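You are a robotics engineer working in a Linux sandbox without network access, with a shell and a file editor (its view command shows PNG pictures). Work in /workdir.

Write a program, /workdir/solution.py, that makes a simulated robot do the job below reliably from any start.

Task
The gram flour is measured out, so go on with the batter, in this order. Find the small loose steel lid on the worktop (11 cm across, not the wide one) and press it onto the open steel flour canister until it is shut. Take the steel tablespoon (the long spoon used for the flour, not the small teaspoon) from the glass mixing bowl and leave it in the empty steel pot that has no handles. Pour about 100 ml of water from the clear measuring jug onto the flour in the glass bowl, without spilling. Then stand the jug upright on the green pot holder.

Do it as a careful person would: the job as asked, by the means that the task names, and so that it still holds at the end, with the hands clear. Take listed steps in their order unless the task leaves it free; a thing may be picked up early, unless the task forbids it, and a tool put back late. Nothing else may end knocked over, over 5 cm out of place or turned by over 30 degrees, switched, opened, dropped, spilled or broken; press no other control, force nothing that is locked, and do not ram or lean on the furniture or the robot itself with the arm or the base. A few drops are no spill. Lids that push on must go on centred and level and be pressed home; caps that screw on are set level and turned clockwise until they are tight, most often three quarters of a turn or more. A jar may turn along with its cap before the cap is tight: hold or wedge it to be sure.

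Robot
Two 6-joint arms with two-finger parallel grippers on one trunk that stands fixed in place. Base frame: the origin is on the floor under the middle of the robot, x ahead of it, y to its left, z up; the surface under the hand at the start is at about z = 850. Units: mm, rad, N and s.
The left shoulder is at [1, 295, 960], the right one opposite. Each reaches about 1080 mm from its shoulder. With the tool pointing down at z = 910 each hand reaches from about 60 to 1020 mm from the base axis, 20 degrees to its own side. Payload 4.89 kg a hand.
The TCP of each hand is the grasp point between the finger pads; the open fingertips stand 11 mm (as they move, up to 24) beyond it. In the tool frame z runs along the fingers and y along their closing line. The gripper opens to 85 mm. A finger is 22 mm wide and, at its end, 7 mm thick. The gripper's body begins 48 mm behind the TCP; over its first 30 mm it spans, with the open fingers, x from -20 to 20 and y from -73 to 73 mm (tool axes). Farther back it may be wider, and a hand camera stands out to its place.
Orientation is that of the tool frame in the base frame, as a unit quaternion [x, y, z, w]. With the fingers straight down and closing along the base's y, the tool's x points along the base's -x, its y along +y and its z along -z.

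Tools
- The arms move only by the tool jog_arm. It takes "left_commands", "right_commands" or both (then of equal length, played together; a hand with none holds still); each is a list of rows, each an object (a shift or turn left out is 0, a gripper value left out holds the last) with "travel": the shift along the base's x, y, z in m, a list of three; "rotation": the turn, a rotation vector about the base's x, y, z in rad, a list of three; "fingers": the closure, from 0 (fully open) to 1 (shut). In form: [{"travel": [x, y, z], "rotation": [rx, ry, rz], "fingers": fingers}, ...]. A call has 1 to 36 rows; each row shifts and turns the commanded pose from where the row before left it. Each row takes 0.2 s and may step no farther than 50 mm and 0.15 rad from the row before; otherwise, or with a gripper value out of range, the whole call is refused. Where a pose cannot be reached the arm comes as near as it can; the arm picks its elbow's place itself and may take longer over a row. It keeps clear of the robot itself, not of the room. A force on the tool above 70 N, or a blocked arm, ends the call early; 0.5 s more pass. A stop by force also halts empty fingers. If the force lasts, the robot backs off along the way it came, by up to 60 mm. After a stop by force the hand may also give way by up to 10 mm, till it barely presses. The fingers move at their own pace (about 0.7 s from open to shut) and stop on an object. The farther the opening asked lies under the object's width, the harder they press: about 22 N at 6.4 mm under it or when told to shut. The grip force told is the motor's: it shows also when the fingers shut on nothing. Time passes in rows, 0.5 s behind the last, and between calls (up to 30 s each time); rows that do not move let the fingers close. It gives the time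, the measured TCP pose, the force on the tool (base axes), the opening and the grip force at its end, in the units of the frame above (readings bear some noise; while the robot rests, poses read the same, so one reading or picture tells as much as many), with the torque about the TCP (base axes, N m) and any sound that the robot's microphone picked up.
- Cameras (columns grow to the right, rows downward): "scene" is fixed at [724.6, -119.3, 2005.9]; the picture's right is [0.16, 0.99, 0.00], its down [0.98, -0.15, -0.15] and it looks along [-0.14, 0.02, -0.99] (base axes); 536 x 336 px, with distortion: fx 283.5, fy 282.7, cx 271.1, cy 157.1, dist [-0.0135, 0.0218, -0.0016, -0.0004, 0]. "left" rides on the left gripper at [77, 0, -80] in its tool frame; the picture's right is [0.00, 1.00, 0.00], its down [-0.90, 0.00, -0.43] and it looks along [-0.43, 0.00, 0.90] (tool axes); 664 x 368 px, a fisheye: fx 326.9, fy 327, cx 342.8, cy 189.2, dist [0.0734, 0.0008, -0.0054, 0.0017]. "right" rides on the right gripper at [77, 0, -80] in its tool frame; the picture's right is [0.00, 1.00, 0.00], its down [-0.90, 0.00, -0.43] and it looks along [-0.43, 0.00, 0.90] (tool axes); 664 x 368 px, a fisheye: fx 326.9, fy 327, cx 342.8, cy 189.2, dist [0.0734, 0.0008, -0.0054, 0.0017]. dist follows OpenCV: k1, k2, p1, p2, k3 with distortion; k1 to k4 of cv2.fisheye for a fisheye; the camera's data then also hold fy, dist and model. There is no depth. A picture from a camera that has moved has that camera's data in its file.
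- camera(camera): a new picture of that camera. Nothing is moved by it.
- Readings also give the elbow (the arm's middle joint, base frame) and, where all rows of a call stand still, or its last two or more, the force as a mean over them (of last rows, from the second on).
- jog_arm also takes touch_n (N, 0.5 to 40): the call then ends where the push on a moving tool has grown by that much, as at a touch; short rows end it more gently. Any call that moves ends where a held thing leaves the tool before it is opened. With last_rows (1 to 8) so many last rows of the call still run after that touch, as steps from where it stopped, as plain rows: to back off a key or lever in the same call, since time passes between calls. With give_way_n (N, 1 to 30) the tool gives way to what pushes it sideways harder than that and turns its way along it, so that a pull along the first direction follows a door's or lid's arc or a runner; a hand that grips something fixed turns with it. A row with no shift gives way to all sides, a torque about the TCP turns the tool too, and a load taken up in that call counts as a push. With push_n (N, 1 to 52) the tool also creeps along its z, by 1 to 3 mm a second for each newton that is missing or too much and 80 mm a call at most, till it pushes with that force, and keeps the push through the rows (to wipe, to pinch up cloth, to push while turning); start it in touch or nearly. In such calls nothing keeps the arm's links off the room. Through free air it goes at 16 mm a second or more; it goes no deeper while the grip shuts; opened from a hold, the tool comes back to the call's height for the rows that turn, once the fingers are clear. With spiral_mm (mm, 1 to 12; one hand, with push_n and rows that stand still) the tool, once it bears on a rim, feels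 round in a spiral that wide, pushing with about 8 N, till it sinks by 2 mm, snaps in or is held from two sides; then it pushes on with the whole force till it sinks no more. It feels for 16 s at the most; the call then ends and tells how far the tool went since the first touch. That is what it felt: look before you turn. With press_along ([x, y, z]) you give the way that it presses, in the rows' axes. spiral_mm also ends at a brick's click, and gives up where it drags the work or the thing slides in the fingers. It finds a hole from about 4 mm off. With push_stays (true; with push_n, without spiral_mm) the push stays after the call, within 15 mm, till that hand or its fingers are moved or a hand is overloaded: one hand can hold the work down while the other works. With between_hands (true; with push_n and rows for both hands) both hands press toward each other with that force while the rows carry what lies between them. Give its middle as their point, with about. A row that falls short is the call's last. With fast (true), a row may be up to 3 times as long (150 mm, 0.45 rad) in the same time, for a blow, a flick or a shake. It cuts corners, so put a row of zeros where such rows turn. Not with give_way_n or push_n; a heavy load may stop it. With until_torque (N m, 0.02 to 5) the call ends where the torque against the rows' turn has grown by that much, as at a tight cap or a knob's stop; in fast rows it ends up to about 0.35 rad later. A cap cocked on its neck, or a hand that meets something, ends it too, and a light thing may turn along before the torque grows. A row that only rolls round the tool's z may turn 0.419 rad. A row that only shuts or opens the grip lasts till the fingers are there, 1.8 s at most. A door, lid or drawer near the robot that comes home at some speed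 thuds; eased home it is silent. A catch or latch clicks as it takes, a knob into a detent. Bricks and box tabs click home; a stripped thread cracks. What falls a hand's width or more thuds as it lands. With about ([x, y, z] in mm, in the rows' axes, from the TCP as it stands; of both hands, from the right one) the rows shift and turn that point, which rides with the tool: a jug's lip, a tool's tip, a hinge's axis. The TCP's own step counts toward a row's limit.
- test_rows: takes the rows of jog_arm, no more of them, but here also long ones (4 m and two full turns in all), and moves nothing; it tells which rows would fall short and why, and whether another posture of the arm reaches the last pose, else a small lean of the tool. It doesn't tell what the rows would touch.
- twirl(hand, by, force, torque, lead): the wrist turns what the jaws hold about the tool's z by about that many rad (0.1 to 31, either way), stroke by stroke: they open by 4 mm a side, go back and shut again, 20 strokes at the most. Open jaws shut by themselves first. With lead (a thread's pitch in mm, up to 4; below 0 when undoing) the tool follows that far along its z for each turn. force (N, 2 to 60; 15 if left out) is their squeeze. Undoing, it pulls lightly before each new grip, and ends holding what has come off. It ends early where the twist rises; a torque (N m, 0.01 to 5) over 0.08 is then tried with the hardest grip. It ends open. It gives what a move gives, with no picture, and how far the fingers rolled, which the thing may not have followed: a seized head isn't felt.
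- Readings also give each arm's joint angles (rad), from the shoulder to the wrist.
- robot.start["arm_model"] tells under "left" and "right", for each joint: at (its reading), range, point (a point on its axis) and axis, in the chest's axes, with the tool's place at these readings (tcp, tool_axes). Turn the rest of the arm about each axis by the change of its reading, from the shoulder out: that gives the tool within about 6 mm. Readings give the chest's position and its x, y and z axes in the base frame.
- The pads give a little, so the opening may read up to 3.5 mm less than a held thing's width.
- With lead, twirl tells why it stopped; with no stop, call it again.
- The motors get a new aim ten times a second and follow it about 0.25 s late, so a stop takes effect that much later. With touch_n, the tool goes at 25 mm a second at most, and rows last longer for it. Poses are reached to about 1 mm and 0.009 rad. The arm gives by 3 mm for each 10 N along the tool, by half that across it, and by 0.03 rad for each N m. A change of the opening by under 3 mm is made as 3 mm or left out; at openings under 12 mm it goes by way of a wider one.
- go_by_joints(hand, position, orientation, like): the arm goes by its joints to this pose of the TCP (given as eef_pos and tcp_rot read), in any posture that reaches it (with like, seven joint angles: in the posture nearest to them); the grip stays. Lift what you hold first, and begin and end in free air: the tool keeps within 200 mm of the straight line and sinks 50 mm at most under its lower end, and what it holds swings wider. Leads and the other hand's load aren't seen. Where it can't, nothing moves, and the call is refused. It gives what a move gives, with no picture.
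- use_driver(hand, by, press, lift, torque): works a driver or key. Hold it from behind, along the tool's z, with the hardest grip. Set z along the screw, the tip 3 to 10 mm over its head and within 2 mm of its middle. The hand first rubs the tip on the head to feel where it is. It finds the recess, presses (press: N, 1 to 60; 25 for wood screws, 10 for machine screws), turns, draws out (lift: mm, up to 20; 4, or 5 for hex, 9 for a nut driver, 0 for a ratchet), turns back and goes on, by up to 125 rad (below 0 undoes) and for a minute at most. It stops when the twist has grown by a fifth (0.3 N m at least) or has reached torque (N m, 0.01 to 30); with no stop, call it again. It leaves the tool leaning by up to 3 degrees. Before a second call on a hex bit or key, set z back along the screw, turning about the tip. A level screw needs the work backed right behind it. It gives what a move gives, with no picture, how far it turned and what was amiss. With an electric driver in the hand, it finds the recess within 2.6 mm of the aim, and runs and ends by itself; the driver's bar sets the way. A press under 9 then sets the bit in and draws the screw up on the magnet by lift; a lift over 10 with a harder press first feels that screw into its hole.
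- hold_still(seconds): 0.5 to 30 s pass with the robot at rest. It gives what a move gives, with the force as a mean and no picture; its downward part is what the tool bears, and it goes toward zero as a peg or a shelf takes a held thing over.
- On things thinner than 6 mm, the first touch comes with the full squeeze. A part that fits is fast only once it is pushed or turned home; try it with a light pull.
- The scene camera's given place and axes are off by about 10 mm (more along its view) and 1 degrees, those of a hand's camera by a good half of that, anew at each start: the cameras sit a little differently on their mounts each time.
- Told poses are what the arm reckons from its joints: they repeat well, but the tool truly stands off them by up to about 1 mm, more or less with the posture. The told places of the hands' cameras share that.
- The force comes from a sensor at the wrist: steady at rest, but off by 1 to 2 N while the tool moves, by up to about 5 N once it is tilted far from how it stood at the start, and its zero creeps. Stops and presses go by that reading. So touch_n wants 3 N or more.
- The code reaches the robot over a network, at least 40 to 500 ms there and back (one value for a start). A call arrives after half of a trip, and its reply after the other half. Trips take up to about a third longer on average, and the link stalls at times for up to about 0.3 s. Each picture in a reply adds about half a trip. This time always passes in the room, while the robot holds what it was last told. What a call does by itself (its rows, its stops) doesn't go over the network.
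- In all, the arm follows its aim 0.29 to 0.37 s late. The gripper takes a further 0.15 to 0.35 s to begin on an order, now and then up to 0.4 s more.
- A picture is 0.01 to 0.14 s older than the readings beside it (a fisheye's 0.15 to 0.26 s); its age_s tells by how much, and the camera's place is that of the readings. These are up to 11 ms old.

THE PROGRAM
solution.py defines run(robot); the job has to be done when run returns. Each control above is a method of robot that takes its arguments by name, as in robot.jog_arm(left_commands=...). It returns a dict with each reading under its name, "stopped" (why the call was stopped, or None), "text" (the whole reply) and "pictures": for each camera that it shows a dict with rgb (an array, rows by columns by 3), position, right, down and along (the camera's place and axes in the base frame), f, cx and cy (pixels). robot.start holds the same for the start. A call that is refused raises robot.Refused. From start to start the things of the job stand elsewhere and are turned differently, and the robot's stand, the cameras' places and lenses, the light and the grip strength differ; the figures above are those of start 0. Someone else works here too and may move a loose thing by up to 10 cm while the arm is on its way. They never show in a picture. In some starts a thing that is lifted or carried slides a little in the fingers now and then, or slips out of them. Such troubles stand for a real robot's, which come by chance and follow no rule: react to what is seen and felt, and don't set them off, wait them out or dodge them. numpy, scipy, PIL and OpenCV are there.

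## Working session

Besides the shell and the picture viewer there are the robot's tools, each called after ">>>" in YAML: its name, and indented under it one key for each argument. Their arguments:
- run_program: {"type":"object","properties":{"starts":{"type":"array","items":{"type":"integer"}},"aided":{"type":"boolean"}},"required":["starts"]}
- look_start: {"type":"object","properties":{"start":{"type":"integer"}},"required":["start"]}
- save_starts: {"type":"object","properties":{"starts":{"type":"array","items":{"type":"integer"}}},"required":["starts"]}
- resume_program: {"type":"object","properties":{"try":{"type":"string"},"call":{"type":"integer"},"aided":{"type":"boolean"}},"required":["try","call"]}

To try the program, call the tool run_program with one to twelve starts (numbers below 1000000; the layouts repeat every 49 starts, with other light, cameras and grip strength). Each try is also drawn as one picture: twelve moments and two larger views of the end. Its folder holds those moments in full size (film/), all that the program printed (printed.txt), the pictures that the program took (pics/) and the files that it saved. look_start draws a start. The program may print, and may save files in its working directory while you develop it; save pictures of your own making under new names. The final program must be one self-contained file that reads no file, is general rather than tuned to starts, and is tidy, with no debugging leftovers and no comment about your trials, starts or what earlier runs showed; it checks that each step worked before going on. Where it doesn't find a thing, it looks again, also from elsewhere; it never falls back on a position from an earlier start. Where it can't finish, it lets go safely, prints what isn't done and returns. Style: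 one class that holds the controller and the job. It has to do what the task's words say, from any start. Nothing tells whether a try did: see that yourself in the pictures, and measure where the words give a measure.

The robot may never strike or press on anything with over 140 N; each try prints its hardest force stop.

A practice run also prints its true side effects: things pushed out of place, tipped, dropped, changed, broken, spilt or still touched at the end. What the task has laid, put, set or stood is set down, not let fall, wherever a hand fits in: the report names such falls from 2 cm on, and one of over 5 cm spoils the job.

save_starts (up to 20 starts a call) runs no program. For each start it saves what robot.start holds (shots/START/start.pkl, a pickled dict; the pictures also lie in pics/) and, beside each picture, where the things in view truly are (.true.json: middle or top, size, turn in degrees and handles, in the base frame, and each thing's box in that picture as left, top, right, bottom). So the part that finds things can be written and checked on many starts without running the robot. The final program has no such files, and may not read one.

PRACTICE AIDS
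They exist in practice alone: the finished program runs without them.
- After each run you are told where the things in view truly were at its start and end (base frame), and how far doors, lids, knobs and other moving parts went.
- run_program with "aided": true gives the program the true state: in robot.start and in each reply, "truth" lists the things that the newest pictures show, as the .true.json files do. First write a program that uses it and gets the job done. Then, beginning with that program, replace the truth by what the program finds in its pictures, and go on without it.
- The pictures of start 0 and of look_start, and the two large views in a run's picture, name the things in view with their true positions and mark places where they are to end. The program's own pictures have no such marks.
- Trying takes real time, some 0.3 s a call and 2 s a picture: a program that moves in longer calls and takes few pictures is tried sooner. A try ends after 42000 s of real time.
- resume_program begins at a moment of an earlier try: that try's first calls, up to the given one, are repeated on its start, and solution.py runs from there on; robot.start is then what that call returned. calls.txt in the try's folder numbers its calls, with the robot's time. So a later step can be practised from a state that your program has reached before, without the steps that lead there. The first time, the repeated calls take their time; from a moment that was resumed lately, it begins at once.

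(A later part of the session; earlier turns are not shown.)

```bash
cd /workdir; sed -n 1,560p dev/main.py
```

```text
"""Shuts the flour canister, moves the tablespoon into the pot, pours 100 ml of
water onto the flour and stands the jug on the pot holder.

Lengths are in mm and angles in degrees; places are in the robot's base frame.
A pose is a pair of a position and a rotation matrix.
"""
import cv2
import numpy as np
from scipy.ndimage import gaussian_filter1d
from scipy.optimize import least_squares
from scipy.spatial.transform import Rotation

X, Y, Z = np.eye(3)
HANDS = ("left", "right")
SHOULDER = {"left": np.array([60.0, 420.0, 960.0]), "right": np.array([60.0, -420.0, 960.0])}
CAMERA = np.array([77.0, 0.0, -80.0])  # in the tool frame
GAZE = 18.5  # from the tool's axis to a line of sight that is clear of the fingers
TOP = 850.0  # the worktop

HEIGHT = {"lid": 15.0, "canister": 125.0, "pot": 88.0, "bowl": 80.6, "jug": 145.5, "pot holder": 12.0}
RIMS = {"lid": (36.3, 53.6), "canister": (50.9,), "pot": (66.8, 77.8), "bowl": (91.0,), "jug": (59.2,)}  # radii
# How each thing looks from above, ring by ring: feature, height, inner and outer radius, weight.
LOOKS = {
    "lid": [("edge", 15, 54, 56, 1), ("edge", 17, 34, 36, 0.3), ("bright", 16, 0, 52, 1),
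            ("bright", 16, 61, 72, -1), ("yellow", 16, 0, 52, -1)],
    "canister": [("edge", 125, 51, 53, 1), ("yellow", 125, 0, 48, 1), ("yellow", 125, 57, 66, -0.5),
                 ("bright", 125, 0, 48, -0.3), ("green", 125, 0, 48, -1), ("red", 125, 0, 48, -1)],
    "pot": [("edge", 88, 77, 79, 1), ("edge", 88, 68, 70, 0.5), ("bright", 88, 71, 77, 1),
            ("bright", 88, 84, 92, -0.5), ("yellow", 88, 0, 75, -1), ("green", 88, 0, 75, -1)],
    "bowl": [("edge", 81, 88, 92, 1), ("yellow", 35, 25, 55, 1), ("bright", 35, 0, 55, 1),
             ("bright", 35, 70, 85, -0.5)],
    "jug": [("edge", 145, 58, 61, 1), ("edge", 45, 47, 52, 1), ("pale", 45, 0, 42, 1),
            ("bright", 45, 0, 42, -0.5), ("bright", 45, 58, 80, -1), ("pale", 45, 75, 95, -1)],
    "pot holder": [("green", 12, 0, 90, 1), ("green", 12, 115, 140, -1)],
}
# The least likeness, and the least share of its rims on edges, for a thing to count as seen.
LEAST = {"lid": (1.1, 0.55), "canister": (0.6, 0.6), "pot": (0.85, 0.4), "bowl": (1.3, 0.55),
         "jug": (0.1, 0.5), "pot holder": (0.55, 0.0)}

LID_GRIP = (60.5, 23.4)  # a TCP's distance from the held lid's axis, and its height over the lid's lower edge
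JUG_LIP = np.array([73.5, 0.0, 145.0])  # in the jug's frame: x toward the spout, z up from its foot
POUR_WAY = -100.0  # the spout's bearing at which the right arm reaches through the whole pour
POUR_ML = 100.0


# Geometry

def unit(v):
    return np.asarray(v, float) / np.linalg.norm(v)


def heading(degrees):
    return np.array([np.cos(np.radians(degrees)), np.sin(np.radians(degrees)), 0.0])


def bearing(v):
    return np.degrees(np.arctan2(v[1], v[0]))


def wrapped(degrees):
    return (degrees + 180) % 360 - 180


def at_height(p, z):
    return np.array([p[0], p[1], z], float)


def apart(p, q):
    """The distance between two places as seen from above."""
    return np.hypot(p[0] - q[0], p[1] - q[1])


def turned(axis, degrees):
    return Rotation.from_rotvec(np.radians(degrees) * np.asarray(axis, float)).as_matrix()


def rotvec(R):
    return Rotation.from_matrix(R).as_rotvec()


def frame(z, x):
    z = unit(z)
    x = unit(x - z * (z @ x))
    return np.column_stack([x, np.cross(z, x), z])


def leaning(side, degrees):
    """The tool pointing down with its camera on that side, its wrist leaning that way by so much."""
    return turned(np.cross(Z, heading(side)), degrees) @ frame(-Z, heading(side))


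def backed(pose, distance):
    return pose[0] - distance * pose[1][:, 2], pose[1]


def raised(pose, distance):
    return pose[0] + distance * Z, pose[1]


def posture(hand, p, R):
    """For a tool pose: the arm's stretch (817 mm at most), its last joint's angle (rad) and its wrist link."""
    side = 1.0 if hand == "left" else -1.0
    wrist = p - 241.8 * R[:, 2] - SHOULDER[hand]
    swing = bearing(wrist) + side * np.degrees(np.arcsin(133.6 / max(np.hypot(*wrist[:2]), 140.0)))
    across = heading(swing + 90.0)
    link = unit(np.cross(R[:, 2], across))
    stretch = np.linalg.norm(wrist - 99.8 * link + side * 133.6 * across)
    return stretch, np.arctan2(link @ R[:, 1], -link @ R[:, 0]), link


def leeway(hand, poses):
    """How far, in about mm, the arm stays from the limits of its reach and roll along these poses."""
    stretch, roll = np.array([posture(hand, *pose)[:2] for pose in poses]).T
    widest = max(np.abs(roll).max(), np.abs(np.diff(roll)).max(initial=0))
    return min(805 - stretch.max(), 100 * (3.0 - widest))


def homeward(hand, p):
    return bearing(SHOULDER[hand] - p)


def viewpoint(hand, target, distance, side, slant):
    """A tool pose within reach whose camera sees the target, as nearly as may be from the side and slant asked."""
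    options = [(more, share) for more in range(0, 45, 3) for share in (1, 0.75, 0.5, 0.25, 0)]
    for more, share in sorted(options, key=lambda option: option[0] + 30 * (1 - option[1])):
        way, angle = homeward(hand, target) + share * side, min(slant + more, 55)
        R = leaning(way, angle - GAZE)
        p = target + distance * turned(np.cross(Z, heading(way)), angle) @ Z - R @ CAMERA
        if leeway(hand, [(p, R)]) > 8:
            return p, R
    return None


def shares(count, ease=False, rest=0):
    """The parts of a way that are done after each row, with rows of rest at the end."""
    count = max(1, int(np.ceil(count * (1.6 if ease else 1))))
    u = np.arange(1, count + 1) / count
    return np.r_[(1 - np.cos(np.pi * u)) / 2 if ease else u, np.ones(rest)]


def rows_between(a, b, step, turn):
    """How many rows of so many mm and rad lie between two poses."""
    return max(np.linalg.norm(b[0] - a[0]) / step, np.linalg.norm(rotvec(b[1] @ a[1].T)) / turn)


def straight(start, goal, parts):
    """The poses at these parts of the straight way from one pose to another."""
    shift, turn = goal[0] - start[0], rotvec(goal[1] @ start[1].T)
    return [(start[0] + u * shift, Rotation.from_rotvec(u * turn).as_matrix() @ start[1]) for u in parts]


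def sweep(hand, start, goal, count):
    """Poses on a straight way that turn the tool the way round that its last joint allows."""
    (p0, R0), (p1, R1) = start, goal
    roll0, roll1 = posture(hand, p0, R0)[1], posture(hand, p1, R1)[1]
    path = []
    for u in shares(count):
        p, z, roll = p0 + u * (p1 - p0), unit(R0[:, 2] + u * (R1[:, 2] - R0[:, 2])), roll0 + u * (roll1 - roll0)
        link = posture(hand, p, frame(z, X))[2]
        path.append((p, frame(z, -np.cos(roll) * link - np.sin(roll) * np.cross(z, link))))
    return path


# Pictures

def make_view(picture):
    """A picture with its camera's axes and the colour and edge maps that the finders use."""
    rgb = cv2.GaussianBlur(picture["rgb"].astype(np.float32), (0, 0), 0.6)
    red, green, blue = np.moveaxis(rgb, 2, 0)
    white = float(np.clip(np.percentile(rgb.mean(2), 98), 130, 255))
    grey, value = rgb.mean(2) / white, rgb.max(2) + 30
    dv, du = np.gradient(grey)
    gain = 1 / (du * du + dv * dv + 0.008 ** 2)
    midtone = np.clip(1 - np.abs(np.log(np.maximum(grey, 0.01) / 0.4)) / 0.8, 0, 1)
    greenness = np.clip((green - np.maximum(red, blue)) / value / 0.15, 0, 1)
    return dict(picture, axes=np.column_stack([picture[k] for k in ("right", "down", "along")]),
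                grey=grey, blue=picture["rgb"][..., 2].astype(np.float32) / white,
                grain=cv2.GaussianBlur(np.dstack([(du * du - dv * dv) * gain, 2 * du * dv * gain]), (0, 0), 1.2),
                bright=np.clip((grey - 0.2) / 0.35, 0, 1) * (1 - greenness),
                pale=midtone * np.clip(1.5 - 8 * np.ptp(rgb, axis=2) / value, 0, 1),
                yellow=np.clip((np.minimum(red, green) - blue) / value / 0.2, 0, 1),
                green=greenness,
                red=np.clip((red - np.maximum(green, blue)) / value / 0.25, 0, 1))


def remounted(view, mount):
    """The view with its camera shifted and turned in its own axes."""
    axes = view["axes"]
    return dict(view, position=view["position"] + axes @ mount[:3], axes=axes @ turned(mount[3:6], 1))


def project(view, points):
    x, y, z = np.moveaxis((points - view["position"]) @ view["axes"], -1, 0)
    k = view["dist"]
    if view["model"] == "fisheye":
        r = np.hypot(x, y) + 1e-9
        angle = np.arctan2(r, z)
        scale = angle * np.polyval([*k[::-1], 1], angle ** 2) / r
        u, v = x * scale, y * scale
    else:
        x, y = x / z, y / z
        r2 = x * x + y * y
        scale = np.polyval([k[4], k[1], k[0], 1], r2)
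        u = x * scale + 2 * k[2] * x * y + k[3] * (r2 + 2 * x * x)
        v = y * scale + 2 * k[3] * x * y + k[2] * (r2 + 2 * y * y)
    return np.stack([view["f"] * u + view["cx"], view["fy"] * v + view["cy"]], -1)


def pick(image, pixels):
    """The image's values at a table of pixels."""
    return np.concatenate([cv2.remap(image, pixels[first:first + 30000].astype(np.float32), None, cv2.INTER_LINEAR,
                                     borderMode=cv2.BORDER_REPLICATE) for first in range(0, len(pixels), 30000)])


def inside(view, pixels):
    height, width = view["grey"].shape
    return ((pixels > 1) & (pixels < [width - 2, height - 2])).all(-1)


def ring(centre, radius, height=0.0, side=0.0, half=178.0):
    """Points on a level circle over a centre, or on its arc to both sides of a bearing."""
    angles = np.radians(np.linspace(side - half, side + half, round(half / 2) + 1))
    return centre + np.column_stack([radius * np.cos(angles), radius * np.sin(angles), np.full_like(angles, height)])


def likeness(view, name, centre, half, cell):
    """A map of how much the worktop round a centre looks like the thing, and the places of the map's cells."""
    pad = int(max(term[3] for term in LOOKS[name]) / cell) + 3
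    steps = np.arange(-int(half / cell) - pad, int(half / cell) + pad + 1) * cell
    gx, gy = np.meshgrid(centre[0] + steps, centre[1] + steps, indexing="ij")
    kx, ky = np.meshgrid(*[np.arange(-pad, pad + 1) * cell] * 2, indexing="ij")
    radius = np.hypot(kx, ky) + 1e-9
    score = 0
    for feature, height, inner, outer, weight in LOOKS[name]:
        pixels = project(view, np.dstack([gx, gy, np.full_like(gx, centre[2] + height)]))
        seen = inside(view, pixels).astype(np.float32)
        band = np.clip(np.minimum(radius - inner, outer - radius) / cell + 1, 0, 1)
        band /= band.sum()
        if feature == "edge":
            dx, dy = np.gradient(cv2.GaussianBlur(pick(view["grey"], pixels), (0, 0), 0.7))
            gain = seen / (dx * dx + dy * dy + 0.012 ** 2)
            term = (cv2.filter2D((dx * dx - dy * dy) * gain, -1, band * (kx * kx - ky * ky) / radius ** 2)
                    + cv2.filter2D(2 * dx * dy * gain, -1, band * 2 * kx * ky / radius ** 2))
        else:
            term = cv2.filter2D(pick(view[feature], pixels) * seen, -1, band)
        score = score + weight * term / np.maximum(cv2.filter2D(seen, -1, band), 0.7)
    core = np.s_[pad:-pad, pad:-pad]
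    return score[core], np.dstack([gx, gy, np.full_like(gx, centre[2])])[core]


def candidates(views, name, centre, half, cell, count):
    """The likeliest places of a thing, each with its likeness."""
    maps = [likeness(view, name, centre, half, cell) for view in views]
    score, places = np.mean([score for score, _ in maps], axis=0), maps[0][1]
    found = []
    for _ in range(count):
        best = np.unravel_index(score.argmax(), score.shape)
        found.append((score[best], places[best]))
        score[np.linalg.norm(places - places[best], axis=2) < 50] = -9
    return found


def alignment(view, curves):
    """How well the picture's edges run along each of these curves, from -1 to 1."""
    pixels = project(view, curves)
    tangent = np.gradient(pixels, axis=-2)
    angle = 2 * np.arctan2(tangent[..., 1], tangent[..., 0])
    grain = pick(view["grain"], pixels)
    return -((grain[..., 0] * np.cos(angle) + grain[..., 1] * np.sin(angle)) * inside(view, pixels)).mean(-1)


def trace(view, curve, reach, line):
    """The strongest edges (or thin bright lines) near a curve: their pixels, normals and clearness."""
    pixels = project(view, curve)
    tangent = np.gradient(pixels, axis=0)
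    tangent /= np.linalg.norm(tangent, axis=1, keepdims=True) + 1e-9
    normal = tangent[:, ::-1] * [1, -1]
    offsets = np.arange(-reach - 4, reach + 4.01, 0.25)
    strip = pixels[:, None] + offsets[:, None] * normal[:, None]
    image = view["blue" if line else "grey"]
    profile = np.mean([pick(image, strip + s * tangent[:, None]) for s in (-1.5, 0, 1.5)], axis=0)
    if line:
        profile = gaussian_filter1d(profile, 2, axis=1)
        middle, before, after = profile[:, 16:-16], profile[:, 6:-26], profile[:, 26:-6]
        energy = np.maximum(middle - np.maximum(before, after) / 2 - (before + after) / 4, 0) / 3
    else:
        energy = gaussian_filter1d(np.abs(np.gradient(profile, 0.25, axis=1)), 4.5, axis=1)[:, 16:-16]
    offsets = offsets[16:-16]
    best = (energy * (1 - 0.3 * (offsets / reach) ** 2)).argmax(1)
    strength = energy[np.arange(len(best)), best]
    clear = strength ** 2 / (strength ** 2 + 0.012 ** 2) * inside(view, pixels) * (np.abs(offsets[best]) < reach)
    return pixels + offsets[best, None] * normal, normal, clear


def fit_edges(model, guess, spread, reaches=(6, 4, 2.5, 2.5), line=False):
    """Fits model(values) -> [(view, curve), ...] to the pictures.

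    Gives the values and the share of the curves that lies on edges."""
    guess, spread = np.asarray(guess, float), np.asarray(spread, float)

    def gaps(x):
        return ((np.concatenate([project(view, curve) for view, curve in model(x)]) - found) * normal).sum(1)

    def misfit(x):
        gap = gaps(x) * clear / (reach / 4)
        return np.r_[np.sign(gap) * np.sqrt(np.log1p(gap * gap)) * reach / 4, (x - guess) / spread]

    values = guess
    for reach in reaches:
        found, normal, clear = map(np.concatenate, zip(*[trace(*part, reach, line) for part in model(values)]))
        values = least_squares(misfit, values, x_scale=spread, max_nfev=12).x
    return values, np.mean(clear * (np.abs(gaps(values)) < 1.2))


# Finding things

def fit_rims(name, views, guess):
    """The foot of a round thing that stands near the guess, and how well its rims fit."""
    def rims(x):
        return [(view, ring(at_height(x, guess[2]), radius * x[2], HEIGHT[name]))
                for view in views for radius in RIMS[name]]

    values, quality = fit_edges(rims, (*guess[:2], 1), (5, 5, 0.01), line=name == "canister")
    return at_height(values, guess[2]), quality * (abs(values[2] - 1) < 0.06)


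def spot(name, views, guess, half=140):
    """Where the thing stands within so far of the guess, or None."""
    for score, place in candidates(views, name, guess, half, 1.25, 3):
        place, quality = fit_rims(name, views, place) if name in RIMS else (place, 1.0)
        if score >= LEAST[name][0] and quality >= LEAST[name][1]:
            return place
    return None


def fit_mount(views, guess):
    """How a hand's camera truly sits, from views of the canister's rim; None if they don't agree."""
    radius, height = RIMS["canister"][0], HEIGHT["canister"]
    sightings = []
    for view in views:
        start = candidates([view], "canister", guess, 40, 1.25, 1)[0][1]
        foot, _ = fit_edges(lambda x: [(view, ring(x, radius, height))], start, (5, 5, 8), (8, 5, 3, 2.5), True)
        sightings.append((foot + height * Z - view["position"]) @ view["axes"])

    def misfit(x):
        cameras = [remounted(view, x) for view in views]
        rims = [camera["position"] + camera["axes"] @ seen for camera, seen in zip(cameras, sightings)]
        return np.r_[(np.array(rims) - at_height(x[6:], TOP + height)).ravel(), x[:3] / 6, x[3:6] / 0.6]

    rough = least_squares(misfit, np.r_[np.zeros(6), guess[:2]])
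    values, quality = fit_edges(
        lambda x: [(remounted(view, x), ring(at_height(x[6:], TOP), radius, height)) for view in views],
        rough.x, (2, 2, 2, 0.2, 0.2, 0.2, 2, 2), (3, 2.5), True)
    return values[:6] if quality > 0.6 and np.abs(rough.fun[:-6]).max() < 4.5 else None


def fit_lid(views, centre, tilt=np.zeros(3)):
    """From both hands' views: the middle of the lid's lower edge and its tilt (a rotation vector), or None."""
    def outline(x):
        Q = turned(at_height(x[3:5], 0), 1)
        curves = []
        for view in views:
            side = bearing(view["position"] - centre)
            middle = x[:3] + x[5] * heading(side + 90)  # the two cameras may disagree a little sideways
            curves += [(view, middle + ring(np.zeros(3), radius, height, side, half) @ Q.T)
                       for radius, height, half in ((36.7, 15.9, 128), (55.3, 15.3, 28), (56.0, 0.0, 24))]
        return curves

    fits = [fit_edges(outline, np.r_[centre + dz * Z, tilt[:2], 0], (4, 4, 4, 2, 2, 1), (7, 4, 2.5, 2.5))
            for dz in (0, -4, 4)]
    values, quality = max(fits, key=lambda fit: fit[1])
    return (values[:3], at_height(values[3:5], 0)) if quality > 0.52 else None


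def handle_outline(tip, way, pitch, half_width=9.2):
    """The end of the spoon's handle, which rises by pitch toward its tip. Takes arrays of poses too."""
    arc, run = np.radians(np.arange(-90, 91, 22.5)), np.linspace(12, 42, 10)
    back = np.r_[run[::-1], 9.2 - 9.2 * np.cos(arc), run]
    aside = half_width * np.r_[-np.ones(10), np.sin(arc), np.ones(10)]
    way, pitch = np.radians(way)[..., None], np.radians(pitch)[..., None]
    level = back * np.cos(pitch)
    offsets = np.broadcast_arrays(-level * np.cos(way) - aside * np.sin(way),
                                  -level * np.sin(way) + aside * np.cos(way), -back * np.sin(pitch))
    return tip[..., None, :] + np.stack(offsets, -1)


def fit_handle(views, guess):
    """The tip, bearing and pitch of the spoon's handle near a guess of them, and how well they fit."""
    return fit_edges(lambda x: [(view, handle_outline(x[:3], x[3], x[4])) for view in views],
                     guess, (5, 5, 5, 5, 5), (7, 4, 2.5, 2.5))


def spot_handle(views, vessel, centre, sides=np.arange(0, 360, 1.5)):
    """The tip, bearing and pitch of a spoon's handle that sticks out over a vessel's rim, or None."""
    side, beyond, skew, slope = (grid.ravel() for grid in np.meshgrid(
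        sides, np.arange(14, 60, 5.0), np.arange(-27, 28, 9.0), (0.5, 0.77)))
    radius = RIMS[vessel][-1] + beyond
    tips = centre + np.column_stack([radius * np.cos(np.radians(side)), radius * np.sin(np.radians(side)),
                                     HEIGHT[vessel] + slope * beyond])
    score = 0
    for view in views:
        edge, within, around = (handle_outline(tips, side + skew, 26.0, width) for width in (9.2, 4, 14))
        contrast = pick(view["bright"], project(view, within)) - pick(view["bright"], project(view, around))
        score = score + alignment(view, edge) + 0.5 * contrast.mean(1)
    fits = [fit_handle(views, np.r_[tips[i], side[i] + skew[i], 26]) for i in np.argsort(-score)[:3]]
    handle, quality = max(fits, key=lambda fit: fit[1])
    return handle if quality > 0.45 else None


def on_jug(points, foot, way):
    """Points of the jug's own frame, for a jug that stands there with its spout that way."""
    return foot + points @ turned(Z, way).T


def jug_rim(half=178.0, spout=11.6):
    angles = np.linspace(-half, half, round(half / 2) + 1)
    return ring(np.zeros(3), RIMS["jug"][0] + spout * np.exp(-(angles / 17.5) ** 2), HEIGHT["jug"], 0, half)


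def fit_jug(views, foot, way):
    """The jug's foot and the bearing of its spout near a guess of them, and how well they fit."""
    values, quality = fit_edges(lambda x: [(view, on_jug(jug_rim(), x[:3], x[3])) for view in views],
                                np.r_[foot, way], (4, 4, 3 if len(views) > 1 else 0.3, 5))
    return values[:3], values[3], quality


def spout_way(views, foot):
    """The rough bearing of the jug's spout, told by the spout and by the handle opposite."""
    ways = np.arange(0, 360, 4.0)

    def all_round(points):
        return np.array([on_jug(points, foot, way) for way in ways])

    def handle(aside):
        return all_round(np.linspace([-86, aside, 135], [-62, aside, 135], 8))

    score = 0
    for view in views:
        score = score + alignment(view, all_round(jug_rim(32))) - alignment(view, all_round(jug_rim(16, 0)))
        for sign in (-1, 1):
            sheen = pick(view["grey"], project(view, handle(5 * sign))).mean(1).clip(0, 0.5)
            score = score + (alignment(view, handle(11.8 * sign)) + sheen) / 2
    return ways[score.argmax()]


def water_in_jug(views, foot):
    """The water in the standing jug in ml, from the height of its surface over its floor; None if unclear."""
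    floor, depths = 3.1, []

    def bore(level):
        return 47.8 + 0.073 * level

    for view in views:
        side = bearing(view["position"] - foot)
        base, sure = fit_edges(lambda x: [(view, ring(at_height(x, foot[2]), bore(floor), floor, side, 72))],
                               foot[:2], (4, 4), (5, 2.5, 2.5))
        base, levels = at_height(base, foot[2]), np.arange(20, 110, 0.5)
        score = alignment(view, np.array([ring(base, bore(level), level, side, 120) for level in levels]))
        (level,), clear = fit_edges(lambda x: [(view, ring(base, bore(x[0]), x[0], side, 120))],
                                    [levels[score.argmax()]], [3], (3, 2.5))
        if sure > 0.5 and clear > 0.4:
            depths.append(level)
    if len(depths) < 2 or np.ptp(depths) > 1.6:
        return None
    return np.pi * (bore(np.mean(depths)) ** 3 - bore(floor) ** 3) / (3 * 0.073) / 1000


# Planning grips

def plan_lid_grip(lid, canister):
    """The side from which the right hand takes the lid, with the left opposite: clear of the canister, in reach."""
    balls = np.array([(0, sign * y, z, r) for sign in (-1, 1) for y, z, r in ((50, -45, 20), (50, -70, 20), (32, 0, 14))]
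                     + [(0, 0, -100, 43), (77, 0, -88, 30), (45, 0, -100, 28)])

    def merit(side):
        margins = [30]
        for hand, way in (("right", side), ("left", side + 180)):
            R, grip = leaning(way, 10), LID_GRIP[0] * heading(way) + LID_GRIP[1] * Z
            for standoff in (0, 8):
                parts = lid + grip + standoff * heading(way) + balls[:, :3] @ R.T
                margins.append((apart(parts.T, canister) - 52 - balls[:, 3]).min())
            margins.append(2 * leeway(hand, [(p + grip, R) for p in (lid, lid + 145 * Z, canister + 225 * Z)]) + 6)
        return min(margins) - 0.05 * abs(side + 70)

    return max(range(-180, 20, 2), key=merit)


def rim_pinch(angle, lean, sign, height):
    """A grip on the jug's wall, in the jug's frame: so far round from the spout, leaning along the wall."""
    out = heading(angle)
    along = sign * np.cross(Z, out)
    back = unit(Z + 0.09 * out) * np.cos(np.radians(lean)) + along * np.sin(np.radians(lean))
    return 56 * out + height * Z, frame(-back, along)


def holding(grip, foot, way):
    """The tool's pose for that grip on an upright jug."""
    return on_jug(grip[0], foot, way), turned(Z, way) @ grip[1]


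def tipping(grip, bowl, tilt):
    """The tool's pose for that grip with the jug tilted so far, its lip over the flour."""
    forward = heading(POUR_WAY)
    Q = turned(np.cross(Z, forward), tilt) @ turned(Z, POUR_WAY)
    lip = bowl - 10 * (forward + X) + Z * np.interp(tilt, (0, 30, 48, 60, 70), (255, 200, 150, 128, 115))
    return lip + Q @ (grip[0] - JUG_LIP), Q @ grip[1]


def tilt_that_keeps(ml):
    """The tool's tilt at which the jug keeps so much water."""
    return 58 + (412 - ml) / 21.8


def jug_course(foot, way, goal, turn, u):
    """The jug's foot and bearing part of the way to a goal; it turns mostly once it has left its place."""
    return foot + u * (goal - foot), way + u * u * turn


def plan_jug_carry(foot, way, goal, turns, others):
    """An upright grip and one of these turns that keep the arm in reach and the handle off the other things."""
    def merit(plan):
        grip, turn = plan
        course = [jug_course(foot, way, goal, turn, u) for u in np.linspace(0, 1, 11)]
        poses = [raised(holding(grip, *place), 30) for place in course]
        bulk = np.array([p + R @ part - place[0] for (p, R), place in zip(poses, course)
                         for part in ((107, 0, -90), (0, 73, -60), (0, -73, -60))])
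        room = min(apart(base - 100 * heading(spout), other) - radius
                   for base, spout in course[1:] for other, radius in others)
        return (10 * min(20, leeway("right", [backed(poses[0], 40)] + poses) - 10) + 5 * min(25, room)
                + bulk[:, 1].min() - 0.3 * bulk[:, 0].max() - 0.2 * abs(turn))

    grips = [rim_pinch(side * angle, 0, sign, 115) for angle in (65, 90, 115, 140) for side in (-1, 1) for sign in (-1, 1)]
    return max(((grip, turn) for grip in grips for turn in turns), key=merit)


class Cook:
    """Drives the two arms and does the job."""

    def __init__(self, robot):
        self.robot = robot
        self.state = dict(robot.start)
        self.aim = {hand: self.pose(hand) for hand in HANDS}
        self.mount = {camera: np.zeros(6) for camera in HANDS + ("scene",)}
        self.scene = None
        self.at = {}  # where each thing was last seen
        self.spout = 0.0
        # The lid between the hands: each hand's side, the lid's middle and tilt, and the trim of each hand's aim.
        self.sides, self.lid, self.trim, self.rest_force = {}, None, {}, 0.0

    def work(self):
        steps = [(self.close_canister, "press the lid onto the canister"),
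                 (self.move_spoon, "leave the tablespoon in the pot"),
                 (self.pour_water, "pour 100 ml of water onto the flour"),
                 (self.stand_jug, "stand the jug on the pot holder")]
        for done, (step, _) in enumerate(steps):
            try:
                step()
            except (RuntimeError, self.robot.Refused) as trouble:
                print(f"Stopped: {trouble}. Not done: {'; '.join(task for _, task in steps[done:])}.")
                self.let_go()
```

```bash
cd /workdir; sed -n 560,860p dev/main.py
```

```text
                self.let_go()
                break
        self.park(*HANDS)

    # Readings and motion

    def pose(self, hand):
        return (np.array(self.state[hand + "_eef_pos"], float),
                Rotation.from_quat(self.state[hand + "_tcp_rot"]).as_matrix())

    def force(self, hand):
        return np.array(self.state[hand + "_force"], float)

    def width(self):
        return self.state["right_gripper_width"]

    def holds(self):
        """Whether something is pinched in the right hand."""
        return 1.5 < self.width() < 25 and self.state["right_grip_force"] > 5

    def play(self, paths, fingers=None, **options):
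        """Runs the hands through these poses, one to a row. Gives the reason if they were stopped."""
        for first in range(0, max(map(len, paths.values())), 36):
            commands = {}
            for hand, path in paths.items():
                rows = commands[hand + "_commands"] = []
                for p, R in path[first:first + 36]:
                    p0, R0 = self.aim[hand]
                    rows.append({"travel": ((p - p0) / 1000).tolist(), "rotation": rotvec(R @ R0.T).tolist()})
                    self.aim[hand] = (p, R)
                if fingers is not None:
                    rows[0]["fingers"] = fingers
            self.state.update(self.robot.jog_arm(**commands, **options))
            for hand in paths:
                gap = np.linalg.norm(self.pose(hand)[0] - self.aim[hand][0])
                if self.state["stopped"] or gap > 4 + 0.6 * np.linalg.norm(self.force(hand)):
                    self.aim[hand] = self.pose(hand)
            if self.state["stopped"]:
                return self.state["stopped"]
        return None

    def move(self, goals, step=35.0, rest=0, **options):
        """Moves the hands straight to these poses, by so many mm a row."""
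        parts = shares(max(rows_between(self.aim[hand], goal, step, 0.1) for hand, goal in goals.items()), rest=rest)
        return self.play({hand: straight(self.aim[hand], goal, parts) for hand, goal in goals.items()}, **options)

    def shift(self, hand, by, **options):
        return self.move({hand: (self.aim[hand][0] + by, self.aim[hand][1])}, **options)

    def settle(self, goals):
        """Moves to these poses in free air and takes out what the arms are off by."""
        self.move(goals, step=25, rest=1)
        self.aim.update({hand: self.pose(hand) for hand in goals})
        self.move(goals, rest=1)

    def travel(self, goals, fingers=None):
        """Takes the hands to these poses, high over the things on the worktop."""
        count = 1
        for hand, goal in goals.items():
            path = [self.aim[hand]] + sweep(hand, self.aim[hand], goal, 20)
            turn = max(np.linalg.norm(rotvec(b[1] @ a[1].T)) for a, b in zip(path, path[1:]))
            count = max(count, 20 * turn / 0.13, np.linalg.norm(goal[0] - path[0][0]) / 45)
        stop = self.play({hand: sweep(hand, self.aim[hand], goal, count) + [goal] * 2
                          for hand, goal in goals.items()}, fingers)
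        self.aim.update({hand: self.pose(hand) for hand in goals})
        return stop

    def grip(self, hand, fingers):
        self.play({hand: [self.aim[hand]] * 3}, fingers)

    def withdraw(self, *hands):
        """Draws the hands back along their fingers till they are over everything on the worktop."""
        self.aim.update({hand: self.pose(hand) for hand in hands})
        goals = {hand: backed(self.aim[hand], np.clip(TOP + 230 - self.aim[hand][0][2], 0, 230)) for hand in hands}
        for _ in range(3):
            if not self.move(goals, step=15):
                return

    def park(self, *hands, aside=420.0):
        if min(self.pose(hand)[0][2] for hand in hands) < TOP + 190:
            self.withdraw(*hands)
        self.travel({hand: (np.array([410.0, aside if hand == "left" else -aside, TOP + 470]), leaning(180, 0))
                     for hand in hands}, 0.0)

    def carry_along(self, path):
        """Takes what the right hand holds through these poses. False if it was lost or met something."""
        for _ in range(4):
            stop = self.play({"right": path})
            if not stop or "left the tool" not in stop or not self.holds():
                return not stop and self.holds()
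            path = path[np.argmin([rows_between(self.aim["right"], pose, 50, 0.15) for pose in path]):]
        return False

    def carry(self, goal, step, rest=0):
        parts = shares(rows_between(self.aim["right"], goal, step, 0.07), ease=True, rest=rest)
        return self.carry_along(straight(self.aim["right"], goal, parts))

    def set_down(self, depth, fingers):
        """Lowers what the right hand holds till it touches, opens the hand and draws it back."""
        if self.holds():
            self.shift("right", -depth * Z, step=3, touch_n=4)
        self.grip("right", fingers)
        self.withdraw("right")

    def let_go(self):
        """Puts down whatever is still held."""
        if self.lid is not None:
            self.put_lid_back()
        elif self.holds():
            self.set_down(self.pose("right")[0][2] - TOP - 25, 0.5)

    # Looking

    def view(self, camera):
        self.state.update(self.robot.camera(camera=camera))
        return remounted(make_view(self.state["pictures"][camera]), self.mount[camera])

    def look(self, hand, target, distance, side=0.0, slant=GAZE):
        """A view of the target, from a side counted from that of the hand's shoulder."""
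        pose = viewpoint(hand, target, distance, side, slant)
        if pose is not None:
            self.travel({hand: pose}, 0.0)
        return self.view(hand)

    def survey(self, aside=230.0):
        self.park(*HANDS, aside=aside)
        self.scene = self.view("scene")
        self.park(*HANDS)

    def watch(self, name, hand, guess, side=0.0):
        """Looks for a thing near a guess till it is seen twice in one place. Gives that place or None."""
        for looks in range(5):
            distance = 300 if name in ("lid", "canister", "pot") else 340
            view = self.look(hand, guess + 0.7 * HEIGHT[name] * Z, distance, side, 25 if guess[0] > 650 else GAZE)
            place = spot(name, [view], guess)
            if place is None or (looks and apart(place, guess) < 5):
                return place
            guess = place
        return None

    def find(self, name, hand):
        """Finds a thing where it was last seen, or else where the scene camera suggests."""
        for attempt, (aside, side) in enumerate(((230, 0), (230, -40), (480, 40))):
            if attempt or self.scene is None:
                self.survey(aside)
            guesses = [self.at[name]] if name in self.at else []
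            guesses += [place for _, place in candidates([self.scene], name, (680, 30, TOP), 480, 3.0, 3)]
            for guess in guesses:
                place = self.watch(name, hand, guess, side)
                if place is not None:
                    self.at[name] = place
                    return place
        raise RuntimeError(f"the {name} was not found")

    def calibrate(self, hand):
        """Learns how the hand's camera sits by looking at the canister's rim from several sides."""
        for attempt in range(3):
            canister = self.find("canister", hand)
            views = [self.look(hand, canister + HEIGHT["canister"] * Z, distance + 15 * attempt, side, slant)
                     for distance, side, slant in ((300, 0, 15), (180, -90, 27), (170, 0, 32), (180, 90, 27))]
            mount = fit_mount(views, canister)
            if mount is not None:
                self.mount[hand] = mount
                return
            del self.at["canister"]
        raise RuntimeError(f"the {hand} camera could not be calibrated")

    # The lid. It is wider than a gripper opens, so each hand's two fingertips bear on one side of it.

    def close_canister(self):
        self.calibrate("right")
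        self.park("right")
        self.calibrate("left")
        for _ in range(5):
            if self.take_lid() and self.seat_lid():
                self.press_lid()
                return
            self.put_lid_back()
            self.park("right")
        raise RuntimeError("the lid could not be set on the canister")

    def lid_hands(self, centre, tilt=0.0, standoff=0.0):
        """Both hands' poses on a lid whose edge at the right hand is raised by tilt."""
        Q = turned(np.cross(heading(self.sides["right"]), Z), tilt)
        return {hand: (centre + Q @ ((LID_GRIP[0] + standoff) * heading(side) + LID_GRIP[1] * Z), Q @ leaning(side, 10))
                for hand, side in self.sides.items()}

    def steer_lid(self, course):
        """Runs the held lid through these places and tilts. False if the hands were stopped."""
        poses = [self.lid_hands(*place) for place in course]
        stop = self.play({hand: [(pose[hand][0] + self.trim[hand], pose[hand][1]) for pose in poses] for hand in HANDS})
        self.lid = course[-1]
        if stop:
            off = np.mean([self.pose(hand)[0] - poses[-1][hand][0] for hand in HANDS], axis=0)
            self.lid = (self.lid[0] + off, self.lid[1])
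        return not stop

    def carry_lid(self, centre, tilt=0.0, step=1.0, rest=0):
        """Takes the lid straight there, going on after a stop only if it is still in the hands."""
        for _ in range(3):
            start, tilted = self.lid
            count = max(np.linalg.norm(centre - start), 1.2 * abs(tilt - tilted)) / step
            if self.steer_lid([(start + u * (centre - start), tilted + u * (tilt - tilted))
                               for u in shares(count, rest=rest)]):
                return True
            if self.held_lid([self.view(hand) for hand in HANDS]) is None:
                break
        return False

    def squeeze_lid(self, newtons):
        for _ in range(4):
            lack = newtons - self.force("left") @ heading(self.sides["left"]) + self.rest_force
            if abs(lack) < 1.5:
                break
            for hand, side in self.sides.items():
                self.trim[hand] -= heading(side) * np.clip(lack / 4, -1.5, 1.5)
            if not self.steer_lid([self.lid] * 3):
                break

    def true_up_lid(self):
        """Takes out what the arms give under the squeeze, without changing it."""
        axis = heading(self.sides["right"])
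        off = {hand: pose[0] - self.pose(hand)[0] for hand, pose in self.lid_hands(*self.lid).items()}
        for hand in HANDS:
            self.trim[hand] += off[hand] - axis * ((off[hand] - off["left"]) @ axis)
        return self.steer_lid([self.lid] * 4)

    def held_lid(self, views):
        """Where the lid is seen to be, if it sits between the fingers as it should; else None."""
        centre, tilt = self.lid[0], self.lid[1] * np.cross(heading(self.sides["right"]), Z)
        seen = fit_lid(views, centre, tilt)
        if seen is None or apart(seen[0], centre) > 6 or abs(seen[0][2] - centre[2]) > 3.5:
            return None
        return seen[0] if np.linalg.norm(seen[1] - tilt) < 2.8 else None

    def take_lid(self):
        canister, lid = self.find("canister", "left"), self.find("lid", "left")
        side = plan_lid_grip(lid, canister)
        self.sides, axis = {"right": side, "left": side + 180}, heading(side)
        self.travel(self.lid_hands(lid + 200 * Z, standoff=25), 0.33)
        self.settle(self.lid_hands(lid + 135 * Z, standoff=8))
        lid = spot("lid", [self.view(hand) for hand in HANDS], lid, 30)
        if lid is None or apart(lid, self.at["lid"]) > 5:
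            return False
        if self.move(self.lid_hands(lid + 30 * Z, standoff=8), step=5, rest=1, touch_n=6):
            return False
        self.settle(self.lid_hands(lid + 30 * Z, standoff=8))
        seen = fit_lid([self.view(hand) for hand in HANDS], lid)
        if seen is None or np.linalg.norm(seen[0] - lid) > 5:
            return False
        lid = at_height(seen[0], TOP)
        if self.move(self.lid_hands(lid, standoff=8), step=4, touch_n=6):
            return False
        self.shift("left", 10 * axis, step=2.5, rest=2)
        self.rest_force = self.force("left") @ -axis
        self.lid = (at_height(self.pose("left")[0], TOP) + LID_GRIP[0] * axis, 0.0)
        self.move({"right": self.lid_hands(self.lid[0], standoff=1.5)["right"]}, step=2, rest=1)
        self.trim = {hand: self.aim[hand][0] - pose[0] for hand, pose in self.lid_hands(*self.lid).items()}
        self.squeeze_lid(6)
        if not self.carry_lid(self.lid[0] + 8 * Z, step=2, rest=1):
            return False
        self.squeeze_lid(12)
        self.true_up_lid()
        return self.held_lid([self.view(hand) for hand in HANDS]) is not None

    def aim_lid(self):
        """Holds the lid over the canister, where both are in view. Gives the aim that centres it on the rim."""
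        for _ in range(4):
            if not self.carry_lid(self.at["canister"] + (HEIGHT["canister"] + 100) * Z, step=15, rest=3):
                return None
            views = [self.view(hand) for hand in HANDS]
            lid, before = self.held_lid(views), self.at["canister"]
            rim, quality = fit_edges(
                lambda x: [(view, ring(at_height(x, TOP), RIMS["canister"][0], HEIGHT["canister"], side, 124))
                           for view, side in zip(views, (self.sides[hand] for hand in HANDS))],
                before[:2], (5, 5), line=True)
            canister = at_height(rim, TOP) if quality > 0.5 else spot("canister", views, before)
            if lid is None or canister is None:
                return None
            self.at["canister"] = canister
            if quality > 0.5 and apart(canister, before) < 4:
                return at_height(canister - lid + self.lid[0], TOP + HEIGHT["canister"])
        return None

    def seat_lid(self):
        """Hooks the lid's low edge over the rim, levels it with a slight wiggle and lets go once it is down."""
        axis, tilt = heading(self.sides["right"]), 4.5
        across, drop = np.cross(Z, axis), 52 * np.tan(np.radians(tilt)) + 1
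        if not self.carry_lid(at_height(self.lid[0], TOP + HEIGHT["canister"] + 20), step=15):
            return False
        for _ in range(3):
            rim = self.aim_lid()
            if rim is None:
                return False
            levelling = [(rim + axis * (2.5 + u) - Z * drop * u + across * 1.5 * np.sin(4 * np.pi * u),
                          tilt * max(0, 1 - 1.2 * u)) for u in shares(20, rest=3)]
            if (self.carry_lid(rim - 4 * axis + 15 * Z, step=12) and self.carry_lid(rim - 4 * axis + 8 * Z, tilt, 2, 3)
                    and self.true_up_lid() and self.carry_lid(rim - 4 * axis, tilt)
                    and self.carry_lid(rim + 2.5 * axis, tilt, 0.8, 3) and self.steer_lid(levelling)):
                self.carry_lid(rim + 3 * axis - 9 * Z, rest=3)
            seen = fit_lid([self.view(hand) for hand in HANDS], rim - 8 * Z)
```

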